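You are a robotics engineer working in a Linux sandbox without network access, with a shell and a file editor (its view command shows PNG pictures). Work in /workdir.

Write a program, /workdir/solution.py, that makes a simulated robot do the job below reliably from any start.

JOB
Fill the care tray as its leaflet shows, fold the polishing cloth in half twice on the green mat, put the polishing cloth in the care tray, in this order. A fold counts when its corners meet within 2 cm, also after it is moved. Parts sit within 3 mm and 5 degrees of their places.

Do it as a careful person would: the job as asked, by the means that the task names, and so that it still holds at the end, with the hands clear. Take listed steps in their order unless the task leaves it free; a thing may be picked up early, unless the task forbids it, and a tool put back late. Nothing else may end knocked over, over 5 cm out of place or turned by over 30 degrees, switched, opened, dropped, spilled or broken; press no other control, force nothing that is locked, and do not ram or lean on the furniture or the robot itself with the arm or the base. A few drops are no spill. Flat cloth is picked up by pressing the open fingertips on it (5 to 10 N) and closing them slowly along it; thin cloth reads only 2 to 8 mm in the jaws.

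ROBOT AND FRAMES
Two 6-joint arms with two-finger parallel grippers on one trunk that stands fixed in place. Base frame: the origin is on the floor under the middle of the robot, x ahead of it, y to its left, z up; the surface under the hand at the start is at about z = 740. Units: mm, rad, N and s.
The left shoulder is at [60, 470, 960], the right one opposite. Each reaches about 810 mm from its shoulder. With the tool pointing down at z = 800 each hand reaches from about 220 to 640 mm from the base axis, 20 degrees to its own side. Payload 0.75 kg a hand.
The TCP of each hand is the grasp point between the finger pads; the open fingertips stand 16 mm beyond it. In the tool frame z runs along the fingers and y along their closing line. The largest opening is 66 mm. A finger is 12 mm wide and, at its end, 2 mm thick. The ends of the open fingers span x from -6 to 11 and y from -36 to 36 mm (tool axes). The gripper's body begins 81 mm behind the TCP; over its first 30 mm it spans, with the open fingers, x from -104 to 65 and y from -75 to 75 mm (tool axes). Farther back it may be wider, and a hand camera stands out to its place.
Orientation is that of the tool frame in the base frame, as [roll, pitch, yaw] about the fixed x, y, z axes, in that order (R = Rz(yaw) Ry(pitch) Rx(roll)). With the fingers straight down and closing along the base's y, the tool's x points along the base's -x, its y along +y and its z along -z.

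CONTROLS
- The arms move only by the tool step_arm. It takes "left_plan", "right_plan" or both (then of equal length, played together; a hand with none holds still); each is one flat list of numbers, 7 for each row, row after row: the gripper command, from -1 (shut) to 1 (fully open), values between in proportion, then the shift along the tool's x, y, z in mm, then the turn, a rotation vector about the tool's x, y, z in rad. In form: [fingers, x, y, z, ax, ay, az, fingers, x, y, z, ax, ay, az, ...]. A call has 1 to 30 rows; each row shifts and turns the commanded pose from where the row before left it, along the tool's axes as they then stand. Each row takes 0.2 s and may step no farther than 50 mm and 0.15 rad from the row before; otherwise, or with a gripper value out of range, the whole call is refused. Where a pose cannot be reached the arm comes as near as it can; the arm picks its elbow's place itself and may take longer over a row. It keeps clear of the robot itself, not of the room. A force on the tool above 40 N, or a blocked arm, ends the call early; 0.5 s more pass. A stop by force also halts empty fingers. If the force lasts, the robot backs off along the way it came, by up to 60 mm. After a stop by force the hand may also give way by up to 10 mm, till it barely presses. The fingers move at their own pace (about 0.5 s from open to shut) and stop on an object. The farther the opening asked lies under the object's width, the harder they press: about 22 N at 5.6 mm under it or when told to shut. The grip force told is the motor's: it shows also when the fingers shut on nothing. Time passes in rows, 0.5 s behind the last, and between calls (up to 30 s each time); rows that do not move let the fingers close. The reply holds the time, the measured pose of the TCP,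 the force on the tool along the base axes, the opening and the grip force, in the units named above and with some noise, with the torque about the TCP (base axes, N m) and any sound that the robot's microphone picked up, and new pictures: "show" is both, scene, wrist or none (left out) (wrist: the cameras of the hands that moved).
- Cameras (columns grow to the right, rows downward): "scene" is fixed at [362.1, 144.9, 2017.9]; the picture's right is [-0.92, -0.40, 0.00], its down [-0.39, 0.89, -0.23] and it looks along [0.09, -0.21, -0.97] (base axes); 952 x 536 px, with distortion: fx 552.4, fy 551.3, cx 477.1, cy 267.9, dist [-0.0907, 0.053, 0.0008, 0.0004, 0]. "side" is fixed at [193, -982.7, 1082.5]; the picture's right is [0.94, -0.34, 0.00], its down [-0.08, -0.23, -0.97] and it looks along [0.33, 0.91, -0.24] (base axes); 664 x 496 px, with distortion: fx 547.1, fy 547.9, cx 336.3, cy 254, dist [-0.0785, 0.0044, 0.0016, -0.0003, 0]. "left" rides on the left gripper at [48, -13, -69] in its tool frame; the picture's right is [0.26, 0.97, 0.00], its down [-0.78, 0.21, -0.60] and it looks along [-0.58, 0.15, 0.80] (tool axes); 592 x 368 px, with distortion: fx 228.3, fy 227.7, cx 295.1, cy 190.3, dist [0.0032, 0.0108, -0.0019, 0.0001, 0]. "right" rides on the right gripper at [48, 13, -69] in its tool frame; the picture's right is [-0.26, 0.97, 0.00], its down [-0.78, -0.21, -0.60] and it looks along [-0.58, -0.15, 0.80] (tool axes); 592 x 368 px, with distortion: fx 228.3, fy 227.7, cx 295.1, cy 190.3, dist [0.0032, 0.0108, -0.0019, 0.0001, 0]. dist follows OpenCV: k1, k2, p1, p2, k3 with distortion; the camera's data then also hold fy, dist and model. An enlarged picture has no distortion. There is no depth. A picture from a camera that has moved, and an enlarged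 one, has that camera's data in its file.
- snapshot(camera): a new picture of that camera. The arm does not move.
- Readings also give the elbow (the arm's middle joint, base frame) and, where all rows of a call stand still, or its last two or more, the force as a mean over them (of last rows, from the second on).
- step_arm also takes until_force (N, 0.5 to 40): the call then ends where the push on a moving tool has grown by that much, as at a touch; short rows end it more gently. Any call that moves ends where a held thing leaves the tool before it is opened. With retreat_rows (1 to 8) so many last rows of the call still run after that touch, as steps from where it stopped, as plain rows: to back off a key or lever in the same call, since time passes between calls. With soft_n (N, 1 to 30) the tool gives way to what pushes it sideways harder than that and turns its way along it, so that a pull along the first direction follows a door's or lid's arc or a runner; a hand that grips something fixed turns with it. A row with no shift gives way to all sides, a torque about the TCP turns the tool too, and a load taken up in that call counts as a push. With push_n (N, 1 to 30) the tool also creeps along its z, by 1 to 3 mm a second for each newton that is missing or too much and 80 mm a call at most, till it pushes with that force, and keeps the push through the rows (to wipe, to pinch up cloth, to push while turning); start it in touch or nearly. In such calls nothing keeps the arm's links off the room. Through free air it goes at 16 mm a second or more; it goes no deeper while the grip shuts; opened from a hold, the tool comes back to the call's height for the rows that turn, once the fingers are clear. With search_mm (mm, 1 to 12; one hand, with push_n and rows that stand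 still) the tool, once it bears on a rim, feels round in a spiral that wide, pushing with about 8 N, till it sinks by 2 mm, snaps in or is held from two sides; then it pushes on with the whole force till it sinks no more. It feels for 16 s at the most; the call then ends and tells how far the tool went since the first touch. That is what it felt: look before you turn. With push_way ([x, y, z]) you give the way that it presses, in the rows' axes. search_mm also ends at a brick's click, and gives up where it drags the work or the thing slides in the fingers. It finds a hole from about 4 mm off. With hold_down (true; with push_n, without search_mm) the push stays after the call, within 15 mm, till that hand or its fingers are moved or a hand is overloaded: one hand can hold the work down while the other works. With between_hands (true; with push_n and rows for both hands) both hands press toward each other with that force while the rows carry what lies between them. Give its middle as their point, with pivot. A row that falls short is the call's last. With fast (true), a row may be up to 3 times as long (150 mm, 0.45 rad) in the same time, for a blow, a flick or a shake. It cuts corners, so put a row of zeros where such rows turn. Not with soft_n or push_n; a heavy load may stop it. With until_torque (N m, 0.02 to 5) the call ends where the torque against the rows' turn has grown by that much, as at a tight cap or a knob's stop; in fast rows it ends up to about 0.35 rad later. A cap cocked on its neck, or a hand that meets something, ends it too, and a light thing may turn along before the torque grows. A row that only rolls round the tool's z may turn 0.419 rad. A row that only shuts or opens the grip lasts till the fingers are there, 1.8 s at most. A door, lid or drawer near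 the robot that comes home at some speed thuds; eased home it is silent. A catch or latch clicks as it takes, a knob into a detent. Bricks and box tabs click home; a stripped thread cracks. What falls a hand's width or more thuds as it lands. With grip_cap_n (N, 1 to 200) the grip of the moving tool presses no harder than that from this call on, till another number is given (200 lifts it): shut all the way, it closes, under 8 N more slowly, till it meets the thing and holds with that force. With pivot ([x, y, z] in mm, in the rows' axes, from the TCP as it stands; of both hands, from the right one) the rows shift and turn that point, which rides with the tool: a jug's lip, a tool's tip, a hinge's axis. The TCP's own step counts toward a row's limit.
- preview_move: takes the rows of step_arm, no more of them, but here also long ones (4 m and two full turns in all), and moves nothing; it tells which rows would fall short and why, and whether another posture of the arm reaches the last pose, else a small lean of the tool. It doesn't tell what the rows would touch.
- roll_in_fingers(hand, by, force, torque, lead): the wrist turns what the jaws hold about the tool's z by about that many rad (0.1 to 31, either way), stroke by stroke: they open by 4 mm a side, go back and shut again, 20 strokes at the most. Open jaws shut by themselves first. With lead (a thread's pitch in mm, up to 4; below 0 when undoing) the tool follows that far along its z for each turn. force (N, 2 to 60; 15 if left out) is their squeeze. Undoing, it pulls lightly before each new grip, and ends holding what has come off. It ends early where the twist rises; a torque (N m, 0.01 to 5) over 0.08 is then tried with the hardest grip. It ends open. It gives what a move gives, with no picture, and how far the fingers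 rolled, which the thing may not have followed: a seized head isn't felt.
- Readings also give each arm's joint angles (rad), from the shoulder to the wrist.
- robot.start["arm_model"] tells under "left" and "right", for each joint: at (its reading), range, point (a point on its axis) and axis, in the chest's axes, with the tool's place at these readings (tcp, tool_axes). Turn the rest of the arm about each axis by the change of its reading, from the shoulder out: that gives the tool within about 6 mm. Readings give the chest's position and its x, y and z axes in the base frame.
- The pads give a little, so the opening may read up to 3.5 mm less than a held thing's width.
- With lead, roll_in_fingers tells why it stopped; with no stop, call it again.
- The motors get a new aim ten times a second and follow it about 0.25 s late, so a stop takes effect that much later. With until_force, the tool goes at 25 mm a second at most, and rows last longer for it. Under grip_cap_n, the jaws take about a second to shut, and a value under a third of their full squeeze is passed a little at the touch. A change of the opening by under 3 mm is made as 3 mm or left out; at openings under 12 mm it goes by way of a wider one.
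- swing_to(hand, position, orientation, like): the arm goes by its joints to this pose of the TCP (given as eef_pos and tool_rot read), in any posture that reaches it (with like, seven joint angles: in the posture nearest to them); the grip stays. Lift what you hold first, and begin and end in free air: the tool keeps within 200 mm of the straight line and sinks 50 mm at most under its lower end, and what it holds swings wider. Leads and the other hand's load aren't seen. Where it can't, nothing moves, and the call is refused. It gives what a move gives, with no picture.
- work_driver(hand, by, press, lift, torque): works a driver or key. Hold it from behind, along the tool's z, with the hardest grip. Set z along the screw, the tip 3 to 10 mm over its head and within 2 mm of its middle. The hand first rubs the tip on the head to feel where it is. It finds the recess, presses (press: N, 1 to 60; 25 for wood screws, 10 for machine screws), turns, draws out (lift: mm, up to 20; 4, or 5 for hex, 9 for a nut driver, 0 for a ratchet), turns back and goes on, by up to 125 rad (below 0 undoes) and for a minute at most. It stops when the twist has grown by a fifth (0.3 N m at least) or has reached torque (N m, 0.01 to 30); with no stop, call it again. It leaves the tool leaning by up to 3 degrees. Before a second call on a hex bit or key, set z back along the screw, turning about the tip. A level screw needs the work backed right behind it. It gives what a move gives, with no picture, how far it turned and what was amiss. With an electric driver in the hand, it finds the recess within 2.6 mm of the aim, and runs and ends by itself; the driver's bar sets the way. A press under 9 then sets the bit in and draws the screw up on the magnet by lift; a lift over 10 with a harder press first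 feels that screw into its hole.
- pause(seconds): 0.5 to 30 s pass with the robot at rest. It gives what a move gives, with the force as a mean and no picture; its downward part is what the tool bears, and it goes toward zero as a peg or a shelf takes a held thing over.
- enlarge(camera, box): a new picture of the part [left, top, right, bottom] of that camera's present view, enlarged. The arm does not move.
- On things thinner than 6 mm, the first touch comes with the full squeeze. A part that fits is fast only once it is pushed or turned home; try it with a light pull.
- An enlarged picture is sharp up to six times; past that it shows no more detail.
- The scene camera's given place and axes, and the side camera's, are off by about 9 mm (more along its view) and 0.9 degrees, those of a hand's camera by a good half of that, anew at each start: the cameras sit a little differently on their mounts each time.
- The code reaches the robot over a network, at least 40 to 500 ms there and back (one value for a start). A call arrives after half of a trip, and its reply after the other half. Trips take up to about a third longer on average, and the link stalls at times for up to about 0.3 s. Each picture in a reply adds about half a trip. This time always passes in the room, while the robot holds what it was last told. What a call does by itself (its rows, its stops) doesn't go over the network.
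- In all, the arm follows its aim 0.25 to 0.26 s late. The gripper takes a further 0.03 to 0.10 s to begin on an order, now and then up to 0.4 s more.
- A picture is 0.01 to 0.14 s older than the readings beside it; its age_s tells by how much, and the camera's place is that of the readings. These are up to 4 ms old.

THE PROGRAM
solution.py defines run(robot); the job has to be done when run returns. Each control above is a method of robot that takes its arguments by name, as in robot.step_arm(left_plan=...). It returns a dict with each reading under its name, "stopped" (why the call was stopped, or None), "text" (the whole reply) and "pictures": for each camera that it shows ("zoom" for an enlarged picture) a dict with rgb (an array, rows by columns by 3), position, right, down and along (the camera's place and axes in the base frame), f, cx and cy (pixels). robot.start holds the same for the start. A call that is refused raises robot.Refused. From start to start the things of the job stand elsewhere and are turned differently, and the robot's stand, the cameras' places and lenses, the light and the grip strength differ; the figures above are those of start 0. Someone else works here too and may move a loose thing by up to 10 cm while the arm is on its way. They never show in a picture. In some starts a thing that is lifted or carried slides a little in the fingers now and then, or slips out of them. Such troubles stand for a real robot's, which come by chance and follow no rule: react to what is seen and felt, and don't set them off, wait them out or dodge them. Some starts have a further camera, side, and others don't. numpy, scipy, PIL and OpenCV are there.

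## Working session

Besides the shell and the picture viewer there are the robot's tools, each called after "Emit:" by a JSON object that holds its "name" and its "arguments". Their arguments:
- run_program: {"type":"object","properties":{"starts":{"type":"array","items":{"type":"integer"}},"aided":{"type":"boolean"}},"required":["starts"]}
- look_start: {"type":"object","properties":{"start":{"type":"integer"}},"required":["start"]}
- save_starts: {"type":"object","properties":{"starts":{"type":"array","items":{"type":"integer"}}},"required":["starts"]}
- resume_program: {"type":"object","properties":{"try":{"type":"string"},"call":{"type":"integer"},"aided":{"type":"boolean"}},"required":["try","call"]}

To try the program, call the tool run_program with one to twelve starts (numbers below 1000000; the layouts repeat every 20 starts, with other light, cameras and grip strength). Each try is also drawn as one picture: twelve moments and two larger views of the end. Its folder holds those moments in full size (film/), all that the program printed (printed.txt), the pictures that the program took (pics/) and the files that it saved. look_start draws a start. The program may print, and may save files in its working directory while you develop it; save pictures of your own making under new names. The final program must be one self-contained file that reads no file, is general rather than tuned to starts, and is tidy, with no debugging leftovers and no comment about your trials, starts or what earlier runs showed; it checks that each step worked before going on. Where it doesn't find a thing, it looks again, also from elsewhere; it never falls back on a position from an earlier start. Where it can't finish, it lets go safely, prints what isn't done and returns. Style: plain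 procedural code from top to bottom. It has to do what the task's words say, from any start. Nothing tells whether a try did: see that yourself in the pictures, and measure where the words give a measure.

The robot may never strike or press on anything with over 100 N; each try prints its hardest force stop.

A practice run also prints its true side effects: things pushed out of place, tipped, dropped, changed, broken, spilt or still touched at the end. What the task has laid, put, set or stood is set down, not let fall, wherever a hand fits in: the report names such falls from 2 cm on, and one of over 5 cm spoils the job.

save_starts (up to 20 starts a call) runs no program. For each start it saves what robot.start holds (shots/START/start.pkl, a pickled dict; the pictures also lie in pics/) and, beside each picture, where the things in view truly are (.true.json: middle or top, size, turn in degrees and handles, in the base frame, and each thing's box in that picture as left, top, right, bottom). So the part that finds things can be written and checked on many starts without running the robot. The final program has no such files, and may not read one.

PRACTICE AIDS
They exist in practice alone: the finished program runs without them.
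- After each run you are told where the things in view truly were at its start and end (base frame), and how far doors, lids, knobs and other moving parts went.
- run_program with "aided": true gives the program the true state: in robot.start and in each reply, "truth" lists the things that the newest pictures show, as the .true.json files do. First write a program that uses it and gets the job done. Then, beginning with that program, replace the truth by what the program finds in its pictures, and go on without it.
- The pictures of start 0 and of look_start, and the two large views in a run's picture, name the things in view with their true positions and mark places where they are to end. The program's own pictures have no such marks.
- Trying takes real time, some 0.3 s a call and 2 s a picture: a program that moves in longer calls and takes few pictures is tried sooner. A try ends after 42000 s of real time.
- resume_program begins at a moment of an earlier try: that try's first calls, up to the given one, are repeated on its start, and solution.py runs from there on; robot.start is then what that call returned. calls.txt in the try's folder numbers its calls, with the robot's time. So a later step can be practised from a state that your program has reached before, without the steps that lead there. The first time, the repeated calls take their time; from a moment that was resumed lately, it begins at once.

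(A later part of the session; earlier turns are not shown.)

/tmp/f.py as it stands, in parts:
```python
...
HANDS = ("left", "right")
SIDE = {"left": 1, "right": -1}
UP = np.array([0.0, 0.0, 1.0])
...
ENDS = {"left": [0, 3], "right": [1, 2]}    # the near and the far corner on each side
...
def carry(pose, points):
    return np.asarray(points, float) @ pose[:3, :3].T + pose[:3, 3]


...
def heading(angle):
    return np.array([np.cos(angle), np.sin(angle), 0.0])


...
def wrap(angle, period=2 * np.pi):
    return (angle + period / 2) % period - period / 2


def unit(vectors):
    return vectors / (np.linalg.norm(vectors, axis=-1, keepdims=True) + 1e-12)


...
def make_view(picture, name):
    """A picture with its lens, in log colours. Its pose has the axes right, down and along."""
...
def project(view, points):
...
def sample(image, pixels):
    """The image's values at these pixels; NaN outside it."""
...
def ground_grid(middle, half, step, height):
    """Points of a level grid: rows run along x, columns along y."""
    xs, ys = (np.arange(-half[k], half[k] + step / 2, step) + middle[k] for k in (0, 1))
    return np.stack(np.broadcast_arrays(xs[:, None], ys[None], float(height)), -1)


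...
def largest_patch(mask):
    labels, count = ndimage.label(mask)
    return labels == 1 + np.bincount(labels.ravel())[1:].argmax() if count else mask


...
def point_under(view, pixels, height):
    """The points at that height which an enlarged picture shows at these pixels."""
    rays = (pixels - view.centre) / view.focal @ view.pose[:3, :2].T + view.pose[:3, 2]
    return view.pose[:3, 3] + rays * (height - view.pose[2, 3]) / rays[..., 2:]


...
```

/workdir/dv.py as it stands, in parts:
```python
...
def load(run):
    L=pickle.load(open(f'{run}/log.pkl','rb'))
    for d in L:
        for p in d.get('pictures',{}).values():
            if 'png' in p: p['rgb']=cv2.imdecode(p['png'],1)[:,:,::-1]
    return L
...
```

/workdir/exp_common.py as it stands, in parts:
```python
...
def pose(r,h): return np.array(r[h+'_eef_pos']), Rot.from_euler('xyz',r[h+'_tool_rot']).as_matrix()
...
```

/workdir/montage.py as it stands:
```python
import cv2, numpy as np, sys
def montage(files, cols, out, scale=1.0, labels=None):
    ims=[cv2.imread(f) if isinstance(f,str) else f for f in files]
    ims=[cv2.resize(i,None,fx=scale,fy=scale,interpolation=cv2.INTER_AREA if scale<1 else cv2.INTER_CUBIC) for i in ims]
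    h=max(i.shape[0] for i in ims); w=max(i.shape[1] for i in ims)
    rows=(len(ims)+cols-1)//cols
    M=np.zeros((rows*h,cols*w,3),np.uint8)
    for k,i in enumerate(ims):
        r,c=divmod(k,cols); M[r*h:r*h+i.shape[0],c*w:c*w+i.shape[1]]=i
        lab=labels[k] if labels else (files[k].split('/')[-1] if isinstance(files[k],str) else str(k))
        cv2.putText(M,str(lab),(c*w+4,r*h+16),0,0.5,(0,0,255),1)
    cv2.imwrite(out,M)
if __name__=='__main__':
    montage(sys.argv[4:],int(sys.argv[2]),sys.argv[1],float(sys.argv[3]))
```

Emit:
{"name": "run_program", "arguments": {"starts": [742,743,744,746,749,751,762,763,764,766,769,771], "aided": true}}

```text
start 742: the program ran to its end; ended at 214 s after 90 calls; force stops 0; side effects: none; picture: runs/135_start742/film.png
truly, at the start (base frame, mm): polish tin middle [659.0, 257.0, 758.0], turned -84.0 degrees; oil bottle middle [431.0, 317.0, 784.0], turned -110.0 degrees; wax brush middle [576.0, 201.0, 781.0], turned 81.0 degrees; beech touch up pen middle [500.0, 220.0, 792.0], turned -90.0 degrees; white touch up pen middle [500.0, 300.0, 792.0], turned -90.0 degrees; beech filler stick middle [585.0, 294.0, 770.0], turned -67.0 degrees; white filler stick middle [360.0, 213.0, 770.0], turned 85.0 degrees; polishing cloth middle [479.0, -26.0, 745.0], its own corners [[321.0, 93.0, 743.0], [353.0, -183.0, 743.0], [636.0, -136.0, 743.0], [608.0, 118.0, 743.0]], 94% lying open; green mat top [470.0, -15.0, 742.0], turned -90.0 degrees; care tray top [526.0, -320.0, 744.0], turned -90.0 degrees; care tray middle [470.0, -320.0, 755.0], turned -90.0 degrees; small drawer box middle [570.0, 580.0, 762.0], turned -90.0 degrees
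truly, at the end (base frame, mm): polish tin middle [659.0, 257.0, 758.0], turned -84.0 degrees; oil bottle middle [431.0, 317.0, 784.0], turned -110.0 degrees; wax brush middle [576.0, 201.0, 781.0], turned 81.0 degrees; beech touch up pen middle [500.0, 220.0, 792.0], turned -90.0 degrees; white touch up pen middle [500.0, 300.0, 792.0], turned -90.0 degrees; beech filler stick middle [585.0, 294.0, 770.0], turned -67.0 degrees; white filler stick middle [360.0, 213.0, 770.0], turned 85.0 degrees; polishing cloth middle [372.0, -9.0, 747.0], its own corners [[402.0, 129.0, 743.0], [432.0, -153.0, 744.0], [472.0, -120.0, 743.0], [429.0, 125.0, 751.0]], 48% lying open; green mat top [470.0, -15.0, 742.0], turned -90.0 degrees; care tray top [526.0, -320.0, 744.0], turned -90.0 degrees; riser side middle [365.0, -630.0, 780.0], turned 90.0 degrees; riser divider middle [435.0, -630.0, 780.0], turned 90.0 degrees; riser side middle [505.0, -630.0, 780.0], turned 90.0 degrees; care tray middle [470.0, -320.0, 755.0], turned -90.0 degrees; small drawer box middle [570.0, 580.0, 762.0], turned -90.0 degrees
cpu 13.6

start 743: the program ran to its end; ended at 211 s after 97 calls; force stops 0; side effects: none; picture: runs/135_start743/film.png
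truly, at the start (base frame, mm): polish tin middle [368.0, 330.0, 758.0], turned -145.0 degrees; oil bottle middle [591.0, 291.0, 784.0], turned 178.0 degrees; wax brush middle [396.0, 414.0, 781.0], turned 82.0 degrees; beech touch up pen middle [500.0, 270.0, 792.0], turned -90.0 degrees; white touch up pen middle [500.0, 350.0, 792.0], turned -90.0 degrees; beech filler stick middle [425.0, 257.0, 770.0], turned -60.0 degrees; white filler stick middle [314.0, 255.0, 770.0], turned 44.0 degrees; polishing cloth middle [479.0, 44.0, 744.0], its own corners [[339.0, 185.0, 743.0], [331.0, -93.0, 743.0], [618.0, -87.0, 743.0], [627.0, 168.0, 743.0]], 94% lying open; green mat top [470.0, 35.0, 742.0], turned -90.0 degrees; care tray top [526.0, -270.0, 744.0], turned -90.0 degrees; care tray middle [470.0, -270.0, 755.0], turned -90.0 degrees
truly, at the end (base frame, mm): polish tin middle [368.0, 330.0, 758.0], turned -145.0 degrees; oil bottle middle [591.0, 291.0, 784.0], turned 178.0 degrees; wax brush middle [396.0, 414.0, 781.0], turned 82.0 degrees; beech touch up pen middle [500.0, 270.0, 792.0], turned -90.0 degrees; white touch up pen middle [500.0, 350.0, 792.0], turned -90.0 degrees; beech filler stick middle [425.0, 257.0, 770.0], turned -60.0 degrees; white filler stick middle [314.0, 255.0, 770.0], turned 44.0 degrees; polishing cloth middle [386.0, 58.0, 744.0], its own corners [[437.0, 209.0, 743.0], [452.0, -75.0, 743.0], [451.0, -94.0, 743.0], [469.0, 192.0, 743.0]], 54% lying open; green mat top [470.0, 35.0, 742.0], turned -90.0 degrees; care tray top [526.0, -270.0, 744.0], turned -90.0 degrees; riser side middle [365.0, -580.0, 780.0], turned 90.0 degrees; riser divider middle [435.0, -580.0, 780.0], turned 90.0 degrees; riser side middle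 [505.0, -580.0, 780.0], turned 90.0 degrees; small drawer box middle [570.0, 630.0, 762.0], turned -90.0 degrees; care tray middle [470.0, -270.0, 755.0], turned -90.0 degrees
cpu 14.6

start 744: the program ran to its end; ended at 213 s after 88 calls; force stops 0; side effects: none; picture: runs/135_start744/film.png
truly, at the start (base frame, mm): polish tin middle [411.0, 280.0, 758.0], turned -16.0 degrees; oil bottle middle [305.0, 204.0, 784.0], turned 141.0 degrees; wax brush middle [626.0, 303.0, 781.0], turned -102.0 degrees; beech touch up pen middle [500.0, 220.0, 792.0], turned -90.0 degrees; white touch up pen middle [500.0, 300.0, 792.0], turned -90.0 degrees; beech filler stick middle [534.0, 290.0, 770.0], turned -53.0 degrees; white filler stick middle [345.0, 358.0, 770.0], turned 68.0 degrees; polishing cloth middle [478.0, -18.0, 744.0], its own corners [[334.0, 118.0, 743.0], [335.0, -160.0, 743.0], [621.0, -145.0, 743.0], [622.0, 111.0, 743.0]], 94% lying open; green mat top [470.0, -15.0, 742.0], turned -90.0 degrees; care tray top [526.0, -320.0, 744.0], turned -90.0 degrees; care tray middle [470.0, -320.0, 755.0], turned -90.0 degrees; small drawer box middle [570.0, 580.0, 762.0], turned -90.0 degrees
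truly, at the end (base frame, mm): polish tin middle [411.0, 280.0, 758.0], turned -16.0 degrees; oil bottle middle [305.0, 204.0, 784.0], turned 141.0 degrees; wax brush middle [626.0, 303.0, 781.0], turned -102.0 degrees; beech touch up pen middle [500.0, 220.0, 792.0], turned -90.0 degrees; white touch up pen middle [500.0, 300.0, 792.0], turned -90.0 degrees; beech filler stick middle [534.0, 290.0, 770.0], turned -53.0 degrees; white filler stick middle [345.0, 358.0, 770.0], turned 68.0 degrees; polishing cloth middle [378.0, -37.0, 745.0], its own corners [[429.0, 109.0, 743.0], [439.0, -180.0, 743.0], [451.0, -180.0, 743.0], [448.0, 109.0, 743.0]], 51% lying open; green mat top [470.0, -15.0, 742.0], turned -90.0 degrees; care tray top [526.0, -320.0, 744.0], turned -90.0 degrees; riser side middle [365.0, -630.0, 780.0], turned 90.0 degrees; riser divider middle [435.0, -630.0, 780.0], turned 90.0 degrees; riser side middle [505.0, -630.0, 780.0], turned 90.0 degrees; small drawer box middle [570.0, 580.0, 762.0], turned -90.0 degrees; care tray middle [470.0, -320.0, 755.0], turned -90.0 degrees
cpu 14.9

start 746: the program ran to its end; ended at 196 s after 90 calls; force stops 0; side effects: none; picture: runs/135_start746/film.png
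truly, at the start (base frame, mm): polish tin middle [363.0, 207.0, 758.0], turned -30.0 degrees; oil bottle middle [640.0, 254.0, 784.0], turned -147.0 degrees; wax brush middle [442.0, 289.0, 781.0], turned -5.0 degrees; beech touch up pen middle [500.0, 220.0, 792.0], turned -90.0 degrees; white touch up pen middle [500.0, 300.0, 792.0], turned -90.0 degrees; beech filler stick middle [389.0, 284.0, 770.0], turned 134.0 degrees; white filler stick middle [299.0, 235.0, 770.0], turned 4.0 degrees; polishing cloth middle [462.0, 0.0, 744.0], its own corners [[311.0, 129.0, 743.0], [326.0, -149.0, 743.0], [612.0, -120.0, 743.0], [600.0, 136.0, 743.0]], 94% lying open; green mat top [470.0, -15.0, 742.0], turned -90.0 degrees; care tray top [526.0, -320.0, 744.0], turned -90.0 degrees; care tray middle [470.0, -320.0, 755.0], turned -90.0 degrees
truly, at the end (base frame, mm): polish tin middle [363.0, 207.0, 758.0], turned -30.0 degrees; oil bottle middle [640.0, 254.0, 784.0], turned -147.0 degrees; wax brush middle [442.0, 289.0, 781.0], turned -5.0 degrees; beech touch up pen middle [500.0, 220.0, 792.0], turned -90.0 degrees; white touch up pen middle [500.0, 300.0, 792.0], turned -90.0 degrees; beech filler stick middle [389.0, 284.0, 770.0], turned 134.0 degrees; white filler stick middle [299.0, 235.0, 770.0], turned 4.0 degrees; polishing cloth middle [375.0, -2.0, 744.0], its own corners [[433.0, 148.0, 743.0], [443.0, -141.0, 744.0], [437.0, -152.0, 745.0], [448.0, 137.0, 743.0]], 51% lying open; green mat top [470.0, -15.0, 742.0], turned -90.0 degrees; care tray top [526.0, -320.0, 744.0], turned -90.0 degrees; riser side middle [365.0, -630.0, 780.0], turned 90.0 degrees; riser divider middle [435.0, -630.0, 780.0], turned 90.0 degrees; riser side middle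 [505.0, -630.0, 780.0], turned 90.0 degrees; care tray middle [470.0, -320.0, 755.0], turned -90.0 degrees; small drawer box middle [570.0, 580.0, 762.0], turned -90.0 degrees
cpu 14.5

start 749: the program ran to its end; ended at 217 s after 96 calls; force stops 0; side effects: none; picture: runs/135_start749/film.png
truly, at the start (base frame, mm): polish tin middle [462.0, 392.0, 758.0], turned 62.0 degrees; oil bottle middle [323.0, 239.0, 784.0], turned -144.0 degrees; wax brush middle [681.0, 170.0, 781.0], turned -97.0 degrees; beech touch up pen middle [500.0, 220.0, 792.0], turned -90.0 degrees; white touch up pen middle [500.0, 300.0, 792.0], turned -90.0 degrees; beech filler stick middle [340.0, 293.0, 770.0], turned 137.0 degrees; white filler stick middle [430.0, 268.0, 770.0], turned -160.0 degrees; polishing cloth middle [475.0, -32.0, 744.0], its own corners [[315.0, 85.0, 743.0], [351.0, -190.0, 743.0], [633.0, -140.0, 743.0], [602.0, 114.0, 743.0]], 94% lying open; green mat top [470.0, -15.0, 742.0], turned -90.0 degrees; care tray top [526.0, -320.0, 744.0], turned -90.0 degrees; care tray middle [470.0, -320.0, 755.0], turned -90.0 degrees; small drawer box middle [570.0, 580.0, 762.0], turned -90.0 degrees
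truly, at the end (base frame, mm): polish tin middle [462.0, 392.0, 758.0], turned 62.0 degrees; oil bottle middle [323.0, 239.0, 784.0], turned -144.0 degrees; wax brush middle [681.0, 170.0, 781.0], turned -97.0 degrees; beech touch up pen middle [500.0, 220.0, 792.0], turned -90.0 degrees; white touch up pen middle [500.0, 300.0, 792.0], turned -90.0 degrees; beech filler stick middle [340.0, 293.0, 770.0], turned 137.0 degrees; white filler stick middle [430.0, 268.0, 770.0], turned -160.0 degrees; polishing cloth middle [375.0, 13.0, 746.0], its own corners [[420.0, 141.0, 743.0], [421.0, -140.0, 744.0], [457.0, -121.0, 743.0], [442.0, 159.0, 743.0]], 51% lying open; green mat top [470.0, -15.0, 742.0], turned -90.0 degrees; care tray top [526.0, -320.0, 744.0], turned -90.0 degrees; riser side middle [365.0, -630.0, 780.0], turned 90.0 degrees; riser divider middle [435.0, -630.0, 780.0], turned 90.0 degrees; riser side middle [505.0, -630.0, 780.0], turned 90.0 degrees; care tray middle [470.0, -320.0, 755.0], turned -90.0 degrees; small drawer box middle [570.0, 580.0, 762.0], turned -90.0 degrees
cpu 14.0

start 751: the program ran to its end; ended at 194 s after 90 calls; force stops 0; side effects: none; picture: runs/135_start751/film.png
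truly, at the start (base frame, mm): polish tin middle [316.0, 386.0, 758.0], turned 70.0 degrees; oil bottle middle [511.0, 368.0, 784.0], turned 174.0 degrees; wax brush middle [648.0, 268.0, 781.0], turned -154.0 degrees; beech touch up pen middle [500.0, 220.0, 792.0], turned -90.0 degrees; white touch up pen middle [500.0, 300.0, 792.0], turned -90.0 degrees; beech filler stick middle [367.0, 216.0, 770.0], turned 123.0 degrees; white filler stick middle [295.0, 227.0, 770.0], turned -24.0 degrees; polishing cloth middle [469.0, -30.0, 744.0], its own corners [[319.0, 100.0, 743.0], [332.0, -177.0, 743.0], [617.0, -151.0, 743.0], [608.0, 105.0, 743.0]], 94% lying open; green mat top [470.0, -15.0, 742.0], turned -90.0 degrees; care tray top [526.0, -320.0, 744.0], turned -90.0 degrees; care tray middle [470.0, -320.0, 755.0], turned -90.0 degrees
truly, at the end (base frame, mm): polish tin middle [316.0, 386.0, 758.0], turned 70.0 degrees; oil bottle middle [511.0, 368.0, 784.0], turned 174.0 degrees; wax brush middle [648.0, 268.0, 781.0], turned -154.0 degrees; beech touch up pen middle [500.0, 220.0, 792.0], turned -90.0 degrees; white touch up pen middle [500.0, 300.0, 792.0], turned -90.0 degrees; beech filler stick middle [367.0, 216.0, 770.0], turned 123.0 degrees; white filler stick middle [295.0, 227.0, 770.0], turned -24.0 degrees; polishing cloth middle [380.0, -6.0, 744.0], its own corners [[451.0, 136.0, 743.0], [443.0, -150.0, 743.0], [444.0, -152.0, 745.0], [449.0, 135.0, 745.0]], 51% lying open; green mat top [470.0, -15.0, 742.0], turned -90.0 degrees; care tray top [526.0, -320.0, 744.0], turned -90.0 degrees; riser side middle [365.0, -630.0, 780.0], turned 90.0 degrees; riser divider middle [435.0, -630.0, 780.0], turned 90.0 degrees; riser side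 middle [505.0, -630.0, 780.0], turned 90.0 degrees; care tray middle [470.0, -320.0, 755.0], turned -90.0 degrees; small drawer box middle [570.0, 580.0, 762.0], turned -90.0 degrees
cpu 13.8

start 762: the program ran to its end; ended at 209 s after 95 calls; force stops 0; side effects: none; picture: runs/135_start762/film.png
truly, at the start (base frame, mm): polish tin middle [659.0, 257.0, 758.0], turned -84.0 degrees; oil bottle middle [431.0, 317.0, 784.0], turned -110.0 degrees; wax brush middle [576.0, 201.0, 781.0], turned 81.0 degrees; beech touch up pen middle [500.0, 220.0, 792.0], turned -90.0 degrees; white touch up pen middle [500.0, 300.0, 792.0], turned -90.0 degrees; beech filler stick middle [585.0, 294.0, 770.0], turned -67.0 degrees; white filler stick middle [360.0, 213.0, 770.0], turned 85.0 degrees; polishing cloth middle [479.0, -26.0, 745.0], its own corners [[321.0, 93.0, 743.0], [353.0, -183.0, 743.0], [636.0, -136.0, 743.0], [608.0, 118.0, 743.0]], 94% lying open; green mat top [470.0, -15.0, 742.0], turned -90.0 degrees; care tray top [526.0, -320.0, 744.0], turned -90.0 degrees; care tray middle [470.0, -320.0, 755.0], turned -90.0 degrees; small drawer box middle [570.0, 580.0, 762.0], turned -90.0 degrees
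truly, at the end (base frame, mm): polish tin middle [659.0, 257.0, 758.0], turned -84.0 degrees; oil bottle middle [431.0, 317.0, 784.0], turned -110.0 degrees; wax brush middle [576.0, 201.0, 781.0], turned 81.0 degrees; beech touch up pen middle [500.0, 220.0, 792.0], turned -90.0 degrees; white touch up pen middle [500.0, 300.0, 792.0], turned -90.0 degrees; beech filler stick middle [585.0, 294.0, 770.0], turned -67.0 degrees; white filler stick middle [360.0, 213.0, 770.0], turned 85.0 degrees; polishing cloth middle [379.0, 4.0, 743.0], its own corners [[443.0, 150.0, 743.0], [447.0, -139.0, 743.0], [448.0, -139.0, 745.0], [446.0, 149.0, 744.0]], 52% lying open; green mat top [470.0, -15.0, 742.0], turned -90.0 degrees; care tray top [526.0, -320.0, 744.0], turned -90.0 degrees; riser side middle [365.0, -630.0, 780.0], turned 90.0 degrees; riser divider middle [435.0, -630.0, 780.0], turned 90.0 degrees; riser side middle [505.0, -630.0, 780.0], turned 90.0 degrees; care tray middle [470.0, -320.0, 755.0], turned -90.0 degrees; small drawer box middle [570.0, 580.0, 762.0], turned -90.0 degrees
cpu 13.5

start 763: the program ran to its end; ended at 236 s after 104 calls; force stops 0; side effects: none; picture: runs/135_start763/film.png
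truly, at the start (base frame, mm): polish tin middle [368.0, 330.0, 758.0], turned -145.0 degrees; oil bottle middle [591.0, 291.0, 784.0], turned 178.0 degrees; wax brush middle [396.0, 414.0, 781.0], turned 82.0 degrees; beech touch up pen middle [500.0, 270.0, 792.0], turned -90.0 degrees; white touch up pen middle [500.0, 350.0, 792.0], turned -90.0 degrees; beech filler stick middle [425.0, 257.0, 770.0], turned -60.0 degrees; white filler stick middle [314.0, 255.0, 770.0], turned 44.0 degrees; polishing cloth middle [479.0, 44.0, 744.0], its own corners [[339.0, 185.0, 743.0], [331.0, -93.0, 743.0], [618.0, -87.0, 743.0], [627.0, 168.0, 743.0]], 94% lying open; green mat top [470.0, 35.0, 742.0], turned -90.0 degrees; care tray top [526.0, -270.0, 744.0], turned -90.0 degrees; care tray middle [470.0, -270.0, 755.0], turned -90.0 degrees; small drawer box middle [570.0, 630.0, 762.0], turned -90.0 degrees
truly, at the end (base frame, mm): polish tin middle [368.0, 330.0, 758.0], turned -145.0 degrees; oil bottle middle [591.0, 291.0, 784.0], turned 178.0 degrees; wax brush middle [396.0, 414.0, 781.0], turned 82.0 degrees; beech touch up pen middle [500.0, 270.0, 792.0], turned -90.0 degrees; white touch up pen middle [500.0, 350.0, 792.0], turned -90.0 degrees; beech filler stick middle [425.0, 257.0, 770.0], turned -60.0 degrees; white filler stick middle [314.0, 255.0, 770.0], turned 44.0 degrees; polishing cloth middle [380.0, 53.0, 744.0], its own corners [[447.0, 199.0, 743.0], [443.0, -87.0, 744.0], [444.0, -96.0, 746.0], [453.0, 192.0, 743.0]], 51% lying open; green mat top [470.0, 35.0, 742.0], turned -90.0 degrees; care tray top [526.0, -270.0, 744.0], turned -90.0 degrees; riser side middle [365.0, -580.0, 780.0], turned 90.0 degrees; riser divider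 middle [435.0, -580.0, 780.0], turned 90.0 degrees; riser side middle [505.0, -580.0, 780.0], turned 90.0 degrees; small drawer box middle [570.0, 630.0, 762.0], turned -90.0 degrees; care tray middle [470.0, -270.0, 755.0], turned -90.0 degrees
cpu 14.0

start 764: the program ran to its end; ended at 187 s after 89 calls; force stops 0; side effects: none; picture: runs/135_start764/film.png
truly, at the start (base frame, mm): polish tin middle [411.0, 280.0, 758.0], turned -16.0 degrees; oil bottle middle [305.0, 204.0, 784.0], turned 141.0 degrees; wax brush middle [626.0, 303.0, 781.0], turned -102.0 degrees; beech touch up pen middle [500.0, 220.0, 792.0], turned -90.0 degrees; white touch up pen middle [500.0, 300.0, 792.0], turned -90.0 degrees; beech filler stick middle [534.0, 290.0, 770.0], turned -53.0 degrees; white filler stick middle [345.0, 358.0, 770.0], turned 68.0 degrees; polishing cloth middle [478.0, -18.0, 744.0], its own corners [[334.0, 118.0, 743.0], [335.0, -160.0, 743.0], [621.0, -145.0, 743.0], [622.0, 111.0, 743.0]], 94% lying open; green mat top [470.0, -15.0, 742.0], turned -90.0 degrees; care tray top [526.0, -320.0, 744.0], turned -90.0 degrees; care tray middle [470.0, -320.0, 755.0], turned -90.0 degrees; small drawer box middle [570.0, 580.0, 762.0], turned -90.0 degrees
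truly, at the end (base frame, mm): polish tin middle [411.0, 280.0, 758.0], turned -16.0 degrees; oil bottle middle [305.0, 204.0, 784.0], turned 141.0 degrees; wax brush middle [626.0, 303.0, 781.0], turned -102.0 degrees; beech touch up pen middle [500.0, 220.0, 792.0], turned -90.0 degrees; white touch up pen middle [500.0, 300.0, 792.0], turned -90.0 degrees; beech filler stick middle [534.0, 290.0, 770.0], turned -53.0 degrees; white filler stick middle [345.0, 358.0, 770.0], turned 68.0 degrees; polishing cloth middle [378.0, -32.0, 745.0], its own corners [[443.0, 102.0, 743.0], [434.0, -186.0, 743.0], [467.0, -159.0, 743.0], [429.0, 124.0, 743.0]], 52% lying open; green mat top [470.0, -15.0, 742.0], turned -90.0 degrees; care tray top [526.0, -320.0, 744.0], turned -90.0 degrees; riser side middle [365.0, -630.0, 780.0], turned 90.0 degrees; riser divider middle [435.0, -630.0, 780.0], turned 90.0 degrees; riser side middle [505.0, -630.0, 780.0], turned 90.0 degrees; small drawer box middle [570.0, 580.0, 762.0], turned -90.0 degrees; care tray middle [470.0, -320.0, 755.0], turned -90.0 degrees
cpu 14.5

start 766: the program ran to its end; ended at 205 s after 91 calls; force stops 0; side effects: none; picture: runs/135_start766/film.png
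truly, at the start (base frame, mm): polish tin middle [363.0, 207.0, 758.0], turned -30.0 degrees; oil bottle middle [640.0, 254.0, 784.0], turned -147.0 degrees; wax brush middle [442.0, 289.0, 781.0], turned -5.0 degrees; beech touch up pen middle [500.0, 220.0, 792.0], turned -90.0 degrees; white touch up pen middle [500.0, 300.0, 792.0], turned -90.0 degrees; beech filler stick middle [389.0, 284.0, 770.0], turned 134.0 degrees; white filler stick middle [299.0, 235.0, 770.0], turned 4.0 degrees; polishing cloth middle [462.0, 0.0, 744.0], its own corners [[311.0, 129.0, 743.0], [326.0, -149.0, 743.0], [612.0, -120.0, 743.0], [600.0, 136.0, 743.0]], 94% lying open; green mat top [470.0, -15.0, 742.0], turned -90.0 degrees; care tray top [526.0, -320.0, 744.0], turned -90.0 degrees; care tray middle [470.0, -320.0, 755.0], turned -90.0 degrees
truly, at the end (base frame, mm): polish tin middle [363.0, 207.0, 758.0], turned -30.0 degrees; oil bottle middle [640.0, 254.0, 784.0], turned -147.0 degrees; wax brush middle [442.0, 289.0, 781.0], turned -5.0 degrees; beech touch up pen middle [500.0, 220.0, 792.0], turned -90.0 degrees; white touch up pen middle [500.0, 300.0, 792.0], turned -90.0 degrees; beech filler stick middle [389.0, 284.0, 770.0], turned 134.0 degrees; white filler stick middle [299.0, 235.0, 770.0], turned 4.0 degrees; polishing cloth middle [375.0, -4.0, 744.0], its own corners [[446.0, 138.0, 743.0], [438.0, -147.0, 743.0], [439.0, -153.0, 745.0], [445.0, 135.0, 745.0]], 51% lying open; green mat top [470.0, -15.0, 742.0], turned -90.0 degrees; care tray top [526.0, -320.0, 744.0], turned -90.0 degrees; riser side middle [365.0, -630.0, 780.0], turned 90.0 degrees; riser divider middle [435.0, -630.0, 780.0], turned 90.0 degrees; riser side middle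 [505.0, -630.0, 780.0], turned 90.0 degrees; care tray middle [470.0, -320.0, 755.0], turned -90.0 degrees; small drawer box middle [570.0, 580.0, 762.0], turned -90.0 degrees
cpu 15.4

start 769: the program ran to its end; ended at 184 s after 90 calls; force stops 0; side effects: none; picture: runs/135_start769/film.png
truly, at the start (base frame, mm): polish tin middle [462.0, 392.0, 758.0], turned 62.0 degrees; oil bottle middle [323.0, 239.0, 784.0], turned -144.0 degrees; wax brush middle [681.0, 170.0, 781.0], turned -97.0 degrees; beech touch up pen middle [500.0, 220.0, 792.0], turned -90.0 degrees; white touch up pen middle [500.0, 300.0, 792.0], turned -90.0 degrees; beech filler stick middle [340.0, 293.0, 770.0], turned 137.0 degrees; white filler stick middle [430.0, 268.0, 770.0], turned -160.0 degrees; polishing cloth middle [475.0, -32.0, 744.0], its own corners [[315.0, 85.0, 743.0], [351.0, -190.0, 743.0], [633.0, -140.0, 743.0], [602.0, 114.0, 743.0]], 94% lying open; green mat top [470.0, -15.0, 742.0], turned -90.0 degrees; care tray top [526.0, -320.0, 744.0], turned -90.0 degrees; care tray middle [470.0, -320.0, 755.0], turned -90.0 degrees
truly, at the end (base frame, mm): polish tin middle [462.0, 392.0, 758.0], turned 62.0 degrees; oil bottle middle [323.0, 239.0, 784.0], turned -144.0 degrees; wax brush middle [681.0, 170.0, 781.0], turned -97.0 degrees; beech touch up pen middle [500.0, 220.0, 792.0], turned -90.0 degrees; white touch up pen middle [500.0, 300.0, 792.0], turned -90.0 degrees; beech filler stick middle [340.0, 293.0, 770.0], turned 137.0 degrees; white filler stick middle [430.0, 268.0, 770.0], turned -160.0 degrees; polishing cloth middle [375.0, -2.0, 745.0], its own corners [[422.0, 142.0, 743.0], [424.0, -146.0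, 743.0], [466.0, -134.0, 743.0], [441.0, 151.0, 743.0]], 53% lying open; green mat top [470.0, -15.0, 742.0], turned -90.0 degrees; care tray top [526.0, -320.0, 744.0], turned -90.0 degrees; riser side middle [365.0, -630.0, 780.0], turned 90.0 degrees; riser divider middle [435.0, -630.0, 780.0], turned 90.0 degrees; riser side middle [505.0, -630.0, 780.0], turned 90.0 degrees; care tray middle [470.0, -320.0, 755.0], turned -90.0 degrees; small drawer box middle [570.0, 580.0, 762.0], turned -90.0 degrees
cpu 14.0

start 771: the program ran to its end; ended at 230 s after 101 calls; force stops 0; side effects: none; picture: runs/135_start771/film.png
truly, at the start (base frame, mm): polish tin middle [316.0, 386.0, 758.0], turned 70.0 degrees; oil bottle middle [511.0, 368.0, 784.0], turned 174.0 degrees; wax brush middle [648.0, 268.0, 781.0], turned -154.0 degrees; beech touch up pen middle [500.0, 220.0, 792.0], turned -90.0 degrees; white touch up pen middle [500.0, 300.0, 792.0], turned -90.0 degrees; beech filler stick middle [367.0, 216.0, 770.0], turned 123.0 degrees; white filler stick middle [295.0, 227.0, 770.0], turned -24.0 degrees; polishing cloth middle [469.0, -30.0, 744.0], its own corners [[319.0, 100.0, 743.0], [332.0, -177.0, 743.0], [617.0, -151.0, 743.0], [608.0, 105.0, 743.0]], 94% lying open; green mat top [470.0, -15.0, 742.0], turned -90.0 degrees; care tray top [526.0, -320.0, 744.0], turned -90.0 degrees; care tray middle [470.0, -320.0, 755.0], turned -90.0 degrees
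truly, at the end (base frame, mm): polish tin middle [316.0, 386.0, 758.0], turned 70.0 degrees; oil bottle middle [511.0, 368.0, 784.0], turned 174.0 degrees; wax brush middle [648.0, 268.0, 781.0], turned -154.0 degrees; beech touch up pen middle [500.0, 220.0, 792.0], turned -90.0 degrees; white touch up pen middle [500.0, 300.0, 792.0], turned -90.0 degrees; beech filler stick middle [367.0, 216.0, 770.0], turned 123.0 degrees; white filler stick middle [295.0, 227.0, 770.0], turned -24.0 degrees; polishing cloth middle [372.0, 1.0, 744.0], its own corners [[428.0, 146.0, 743.0], [436.0, -140.0, 743.0], [436.0, -146.0, 745.0], [447.0, 141.0, 743.0]], 52% lying open; green mat top [470.0, -15.0, 742.0], turned -90.0 degrees; care tray top [526.0, -320.0, 744.0], turned -90.0 degrees; riser side middle [365.0, -630.0, 780.0], turned 90.0 degrees; riser divider middle [435.0, -630.0, 780.0], turned 90.0 degrees; riser side middle [505.0, -630.0, 780.0], turned 90.0 degrees; care tray middle [470.0, -320.0, 755.0], turned -90.0 degrees; small drawer box middle [570.0, 580.0, 762.0], turned -90.0 degrees
cpu 14.4
```

```bash
cd /workdir && for d in runs/135_start*; do echo $d; grep -h -E "PIN|skews|HANG|FOLD1|no look" $d/notes.txt | cut -c1-120 | sed 's/35.5 10.5 0 //' | tr '\n' ';' | sed 's/  */ /g'; echo; done
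```

```text
runs/135_start742
PIN l off 5.4 2.5 gaps 35.1 2.7 2.2 28 dz 0.3;PIN r off -5.7 -3.7 gaps 35.1 2.2 1.9 30 dz 0.4; skews [-1.9 27.7] lengths [249. 227.]; HANG near, far [120, 114, 107, 142];FOLD1 gaps 28 52 [-27, 4, -8] [-40, -33, 1] top 775.0;
runs/135_start743
PIN l off -6.0 -2.8 gaps 35.2 0.0 29.6 0 dz 0.1;PIN l off -4.8 -4.4 gaps 35.6 2.4 2.0 18 dz 0.4;PIN r off 3.3 1.1 gaps 35.2 2.4 2.0 27 dz 0.5; skews [11.9 -4.4] lengths [249. 254.]; HANG near, far [118, 148, 133, 130];FOLD1 gaps 36 19 [-32, 17, 0] [1, 19, 0] top 756.0;
runs/135_start744
PIN l off 5.9 2.6 gaps 34.8 2.3 2.0 29 dz 0.8;PIN r off -5.1 -6.4 gaps 34.8 2.3 2.3 28 dz 0.3; skews [ 1. 13.5] lengths [255. 218.]; HANG near, far [115, 122, 118, 125];FOLD1 gaps 19 12 [-19, 0, 0] [-12, 0, 0] top 772.0;
runs/135_start746
PIN l off -4.1 -5.1 gaps 35.1 2.7 2.4 28 dz 0.1;PIN r off 9.0 7.7 gaps 34.8 1.8 1.8 33 dz 0.4; skews [ 3.2 10. ] lengths [240. 238.]; HANG near, far [117, 127, 130, 128];FOLD1 gaps 19 13 [-15, 11, 0] [6, 11, -1] top 757.0;
runs/135_start749
PIN l off 6.0 3.1 gaps 35.0 2.0 2.0 33 dz 0.4;PIN r off -6.2 -7.7 gaps 35.0 2.2 2.0 29 dz 0.8; skews [-1.4 17.2] lengths [242. 246.]; HANG near, far [128, 115, 117, 144];FOLD1 gaps 28 41 [-22, -18, 0] [-36, -18, 1] top 764.0;
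runs/135_start751
PIN l off -5.8 -5.2 gaps 35.0 7.3 2.1 26 dz 0.4;PIN r off 8.3 7.6 gaps 35.0 7.7 2.1 25 dz 0.4; skews [-5.8 5.6] lengths [245. 244.]; HANG near, far [131, 119, 130, 127];FOLD1 gaps 3 3 [2, 1, -2] [-1, 2, -2] top 766.0;
runs/135_start762
PIN l off 6.7 2.8 gaps 35.0 0.0 30.0 0 dz 0.8;PIN l off 4.5 2.1 gaps 35.8 2.5 2.4 25 dz 0.5;PIN r off -3.2 -3.1 gaps 35.1 2.5 2.0 25 dz 0.3; skews [0.6 0.9] lengths [254. 252.]; HANG near, far [123, 127, 125, 122];FOLD1 gaps 3 2 [-3, 1, -1] [-1, 0, -2] top 749.0;
runs/135_start763
PIN l off -3.8 -3.5 gaps 35.0 7.6 29.6 0 dz 0.3;PIN l off -3.1 -2.4 gaps 35.7 2.7 2.3 25 dz 0.1;PIN r off 7.4 6.7 gaps 35.0 1.9 1.9 30 dz 0.1; skews [-4.7 -1.1] lengths [240. 252.]; HANG near, far [133, 122, 131, 130];FOLD1 gaps 9 9 [-6, 7, 0] [-1, 9, -2] top 767.0;
runs/135_start764
PIN l off 4.3 3.5 gaps 35.0 2.8 2.2 34 dz 0.6;PIN r off -5.2 -5.9 gaps 35.0 1.9 1.9 33 dz 0.8; skews [ 0.8 22.8] lengths [251. 235.]; HANG near, far [127, 108, 117, 143];FOLD1 gaps 26 43 [14, -22, 0] [-33, -27, 0] top 767.0;
runs/135_start766
PIN l off -6.0 -7.6 gaps 35.0 8.1 2.0 32 dz -0.1;PIN r off 7.6 5.9 gaps 34.9 2.5 2.0 27 dz 0.5; skews [-3.7 6.9] lengths [246. 240.]; HANG near, far [131, 121, 127, 128];FOLD1 gaps 4 6 [1, 3, -2] [-1, 6, -2] top 763.0;
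runs/135_start769
PIN l off 5.1 0.8 gaps 34.9 2.7 2.1 28 dz -0.1;PIN r off -5.1 -6.3 gaps 34.9 1.9 1.9 33 dz 0.2; skews [-2.4 18.9] lengths [252. 244.]; HANG near, far [119, 122, 113, 144];FOLD1 gaps 21 44 [-19, -9, 0] [-42, -11, 0] top 772.0;
runs/135_start771
PIN l off -5.0 -5.5 gaps 35.1 6.1 29.3 0 dz 0.0;PIN l off -6.5 -1.7 gaps 35.4 2.6 2.0 31 dz 0.5;PIN r off 6.8 6.1 gaps 35.1 0.0 29.9 0 dz 0.3;PIN r off 5.9 6.8 gaps 34.8 2.3 2.0 29 dz -0.0; skews [-7.1 -0.1] lengths [223. 254.]; HANG near, far [117, 124, 134, 132];FOLD1 gaps 20 6 [-19, 5, 0] [0, 6, -2] top 761.0;
```

```bash
cd /workdir && cat > d121.py <<'E'
import sys,glob,pickle,numpy as np,cv2
from types import SimpleNamespace
from montage import montage
src=''.join(open(f).read() for f in sorted(glob.glob('s[0-8]_*.py'))); note=lambda *a:None; exec(src)
def unpack(p):
    rgb=cv2.imdecode(p['png'],1); v=SimpleNamespace(**p); v.rgb=rgb; v.hidden=np.unpackbits(p['hidden'])[:rgb.shape[0]*rgb.shape[1]].reshape(rgb.shape[:2]).astype(bool); v.dist=np.zeros(5); return v
def cases(run='135'):
    for f in sorted(glob.glob(f'runs/{run}_start*/farc.pkl')):
        for d in pickle.load(open(f,'rb')): d['tag']=f[-12:-9]+d['hand'][0]; yield d
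if __name__=='__main__':
    ims=[];lab=[]
    for d in cases():
        s=SIDE[d['hand']]; C=carry(np.linalg.inv(d['base']),d['C'][ENDS[d['hand']]])
        if d['tag'] not in sys.argv[2:]: continue
        for k in ('scene','near'):
            if k not in d: continue
            v=unpack(d[k]); loc=ground_grid((-33,-s*10),(47,36),0.3,3); g=carry(d['base'],loc); P=(g.reshape(-1,3)-v.pose[:3,3])@v.pose[:3,:3]
            px=(P[:,:2]/P[:,2:]*v.focal+v.centre).reshape(*g.shape[:2],2).astype(np.float32)
            o=cv2.remap(np.ascontiguousarray(v.rgb[:,:,::-1]),px[...,0],px[...,1],cv2.INTER_LINEAR).astype(np.float32)
            o=np.clip(o+1.5*(o-cv2.GaussianBlur(o,(0,0),6)),0,255).astype(np.uint8)
            for c,col in zip(C,((255,0,0),(0,0,255))): cv2.circle(o,(int((c[1]-loc[0,0,1])/.3),int((c[0]-loc[0,0,0])/.3)),3,col,-1)
            ims.append(np.ascontiguousarray(o[::-1,::-1])); lab.append(d['tag'])
    montage(ims,int(sys.argv[1]),'v/a.png',0.8,lab)
E
python3 d121.py 8 743l 743r 744l 744r 746l 746r 749l 749r 764l 764r 763l 771l; cat s2_eye.py | sed -n 1,110p
```

```text
# ---------------------------------------------------------------- cameras

def make_view(picture, name):
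    """A picture with its lens, in log colours. Its pose has the axes right, down and along."""
    axes = squared_up(np.array([picture["right"], picture["down"], picture["along"]]).T)
    rgb = np.ascontiguousarray(picture["rgb"][:, :, :3])
    log = np.log(cv2.GaussianBlur(rgb.astype(np.float32), (0, 0), 0.7) + 12)
    red, green, blue = np.moveaxis(log, -1, 0)
    return SimpleNamespace(
        name=name, told=frame(picture["position"], axes), pose=None, joints=None,
        focal=np.array([picture["f"], picture.get("fy", picture["f"])]),
        centre=np.array([picture["cx"], picture["cy"]]), dist=np.array(picture.get("dist", np.zeros(5)), float),
        size=np.array(rgb.shape[1::-1]), hidden=np.zeros(rgb.shape[:2], bool),
        log=log, tint=np.stack([0.6 * green, red - green, blue - green], -1), likeness={})


def project(view, points):
    local = (np.asarray(points, float) - view.pose[:3, 3]) @ view.pose[:3, :3]
    x, y = np.moveaxis(local[..., :2] / np.maximum(local[..., 2:], 1e-3), -1, 0)
    k1, k2, p1, p2, k3 = view.dist
    r = np.minimum(x * x + y * y, 4)
    stretch = 1 + r * (k1 + r * (k2 + r * k3))
    bent = [x * stretch + 2 * p1 * x * y + p2 * (r + 2 * x * x), y * stretch + 2 * p2 * x * y + p1 * (r + 2 * y * y)]
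    return np.stack(bent, -1) * view.focal + view.centre


def sample(image, pixels):
    """The image's values at these pixels; NaN outside it."""
    flat = np.clip(pixels, -9, 9999).astype(np.float32).reshape(-1, 2)
    padded = np.resize(flat, (len(flat) // 1000 + 1, 1000, 2))
    values = cv2.remap(image.astype(np.float32, copy=False), padded, None, cv2.INTER_LINEAR,
                       borderMode=cv2.BORDER_CONSTANT, borderValue=(np.nan,) * 4)
    return values.reshape((-1,) + image.shape[2:])[:len(flat)].reshape(pixels.shape[:-1] + image.shape[2:])


def hide(view, points, margin=2):
    """Mark the pixels that a convex body with these corners covers."""
    depth = (points - view.pose[:3, 3]) @ view.pose[:3, 2] - 5
    near, far = points[depth < 0], points[depth >= 0]
    if len(far) < 3:
        return
    share = depth[depth >= 0, None] / (depth[depth >= 0, None] - depth[depth < 0])
    cut = (far[:, None] + share[..., None] * (near - far[:, None])).reshape(-1, 3)
    outline = cv2.convexHull(np.clip(project(view, np.vstack([far, cut])), -2e4, 2e4).round().astype(np.int32))
    mask = cv2.fillConvexPoly(np.zeros(view.hidden.shape, np.uint8), outline, 1)
    view.hidden |= cv2.dilate(mask, np.ones((2 * margin + 1,) * 2, np.uint8)) > 0


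def finger_blocks(gap):
    """The corners of the convex pieces of both fingers, in the tip frame."""
    rings = [np.array([(x, gap / 2 + y, z) for x in ranges[:2] for y in ranges[2:]]) for z, *ranges in FINGER]
    return [np.vstack(pair) * [1, side, 1] for side in (1, -1) for pair in zip(rings, rings[1:])]


def place_view(w, view):
    if view.name == "scene":
        view.pose = nudged(view.told, w.state[SCENE])
    else:
        view.pose = true_pose(w, view.name, view.joints) @ w.arms[view.name].lens


def loosen(w, hand, kept):
    """Keep only this share of the arm's passing error, which the model of its joints leaves out."""
    slack = np.arange(UNKNOWNS)[ARM[hand]][18:]
    w.state[slack] *= kept
    w.spread[slack] *= kept
    w.spread[:, slack] *= kept
    w.spread[slack, slack] += (1 - kept ** 2) * SLACK_SPREAD ** 2


def look(w, name, around=None):
    """A new picture from that camera; enlarged on the points `around`, if given."""
    if around is None:
        view = make_view(call(w, "snapshot", camera=name)["pictures"][name], name)
    else:
        whole = w.lenses[name]
        whole.joints = None
        place_view(w, whole)
        pixels, size = project(whole, around), whole.size
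        half = size / 2 * np.clip((np.ptp(pixels, axis=0) / size).max(), 1 / 6, 0.9)
        middle = np.clip((pixels.min(0) + pixels.max(0)) / 2, half, size - half)
        box = [float(value) for value in np.r_[middle - half, middle + half]]
        view = make_view(call(w, "enlarge", camera=name, box=box)["pictures"]["zoom"], name)
    if name == "scene":
        place_view(w, view)
        return view
    arm, view.joints = w.arms[name], read_joints(w, name)
    pose = chain(arm, view.joints)[0]
    if arm.last_look is not None:
        travel = difference(pose, arm.last_look)
        loosen(w, name, np.exp(-np.linalg.norm(travel[:3]) / 150 - np.linalg.norm(travel[3:]) - 0.01))
    arm.last_look = pose
    place_view(w, view)
    for block in finger_blocks(w.reading[name + "_finger_gap"]):
        hide(view, carry(view.pose @ np.linalg.inv(arm.lens), block), int(2 + view.focal[0] / 200))
    return view


# ---------------------------------------------------------------- edges
# An outline is an array of rows: a point on an edge, the way along the edge, the way inward.

def straight(start, end, inward, count):
    start, end = np.array(start, float), np.array(end, float)
    points = start + (end - start) * ((np.arange(count) + 1) / (count + 1))[:, None]
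    return np.stack(np.broadcast_arrays(points, unit(end - start), np.array(inward, float)), 1)


def oblong(middle, half, count):
    corners = np.array(middle, float) + np.array([(1, 1, 0), (-1, 1, 0), (-1, -1, 0), (1, -1, 0)]) * [*half, 0]
    sides = zip(corners, np.roll(corners, -1, 0))
```

View /workdir/v/a.png

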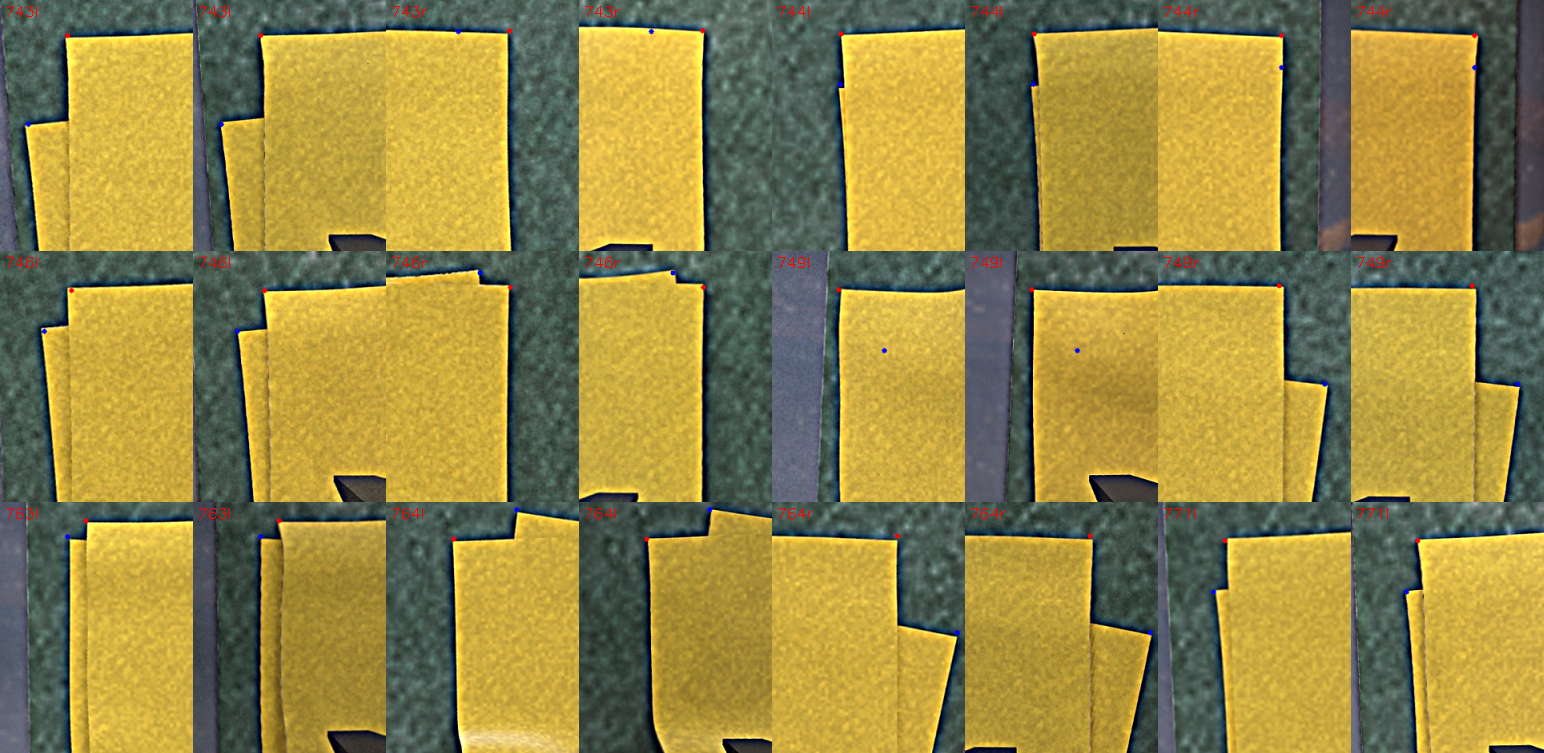

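```bash
cd /workdir && cat > d122.py <<'E'
import sys,glob,pickle,json,re,numpy as np,cv2
from d121 import *
def corner_lag(corners, points, hand):
    near, end = corners[ENDS[hand]]
    far = unit(end - near)
    back, out = ((end - points) @ np.c_[far, SIDE[hand] * np.cross(far, UP)]).T
    lags = np.arange(5, 56)
    widths = np.array([out[np.abs(back - lag) < 1].max() for lag in lags])
    steps = widths[7:] - widths[:-7]
    return lags[7 + steps.argmax()], steps.max().round(1)
for d in cases():
    a,b=d['C'][ENDS[d['hand']]]; print(d['tag'],(a-b)[:2].round(),corner_lag(d['corners'],d['points'],d['hand']),end=' | ' if d['hand']=='left' else '\n')
def outline(rgb,p,c):
    v=make_view(dict(p,rgb=rgb),'scene'); v.pose=v.told
    im=np.log(cv2.GaussianBlur(rgb.astype(np.float32),(0,0),.7)+4.); m=((im[...,1]-im[...,2]>.45)&(im[...,0]-im[...,2]>.55)&(im[...,0]-im[...,1]<.3))
    P=point_under(v,np.argwhere(largest_patch(m))[::50,::-1],743.6); grid=ground_grid((P.min(0)+P.max(0))/2,np.ptp(P,axis=0)[:2]/2+20,.7,743.6)
    patch=ndimage.binary_opening(np.nan_to_num(sample(m,project(v,grid)))>.5,np.ones((3,3))); pts=grid[ndimage.binary_fill_holes(largest_patch(ndimage.binary_closing(patch,iterations=7)))]
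    yaw=wrap(np.radians(cv2.minAreaRect(pts[:,:2].astype(np.float32))[2]),np.pi/2); return np.array([pts[(pts@heading(yaw+np.radians(a))).argmax()] for a in (135,-135,-45,45)]),pts
for r in sorted(glob.glob('runs/133_start*')+glob.glob('runs/126_start*')):
    F=sorted(glob.glob(r+'/pics/*_zoom.json'))[-22:]
    for f in F:
        p=json.load(open(f))
        if p['position'][2]<1500: continue
        rgb=cv2.imread(f[:-5]+'.png')[:,:,::-1]
        try: c,pts=outline(rgb,p,None)
        except Exception: continue
        if .42<len(pts)*.49/288**2<.6 and np.ptp(pts[:,0])<185 and np.ptp(pts[:,1])>270:
            print(r[5:8],r[-3:],f[-13:-10],[tuple(map(float,corner_lag(c,pts,h))) for h in HANDS]); break
E
python3 d122.py 2>&1 | sed 's/np.int64//g; s/np.float64//g; s/np.float32//g'
```

```text
742l [-27.   4.] ((14), (4.8)) | 742r [-40. -33.] ((46), (18.5))
743l [-32.  17.] ((32), (14.9)) | 743r [ 1. 19.] ((39), (0.5))
744l [-19.  -0.] ((20), (1.8)) | 744r [-12.  -0.] ((55), (0.6))
746l [-15.  11.] ((15), (9.4)) | 746r [ 6. 11.] ((53), (0.6))
749l [-22. -18.] ((38), (0.7)) | 749r [-36. -18.] ((35), (15.4))
751l [2. 1.] ((32), (0.4)) | 751r [-1.  2.] ((27), (0.5))
762l [-3.  1.] ((41), (0.2)) | 762r [-1. -0.] ((12), (-0.1))
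763l [-6.  7.] ((14), (0.9)) | 763r [-1.  9.] ((29), (0.9))
764l [ 14. -22.] ((34), (0.3)) | 764r [-33. -27.] ((35), (19.7))
766l [1. 3.] ((48), (0.3)) | 766r [-1.  6.] ((38), (0.7))
769l [-19.  -9.] ((14), (0.8)) | 769r [-42. -11.] ((42), (6.1))
771l [-19.   5.] ((21), (4.5)) | 771r [0. 6.] ((27), (0.5))
133 720 328 [(39.0, 0.3), (30.0, -0.0)]
133 722 333 [(36.0, 0.6), (27.0, 0.7)]
133 723 334 [(44.0, 0.2), (30.0, 0.4)]
133 724 347 [(46.0, 0.6), (28.0, 4.2)]
133 725 357 [(41.0, 0.7), (52.0, 0.0)]
133 726 336 [(43.0, 0.7), (54.0, 0.8)]
133 727 341 [(37.0, 1.1), (26.0, 0.4)]
133 728 338 [(44.0, 0.1), (47.0, 0.6)]
133 729 365 [(41.0, 0.2), (40.0, -0.2)]
133 730 391 [(12.0, 0.0), (33.0, 0.8)]
133 731 338 [(48.0, 0.7), (30.0, 0.6)]
```

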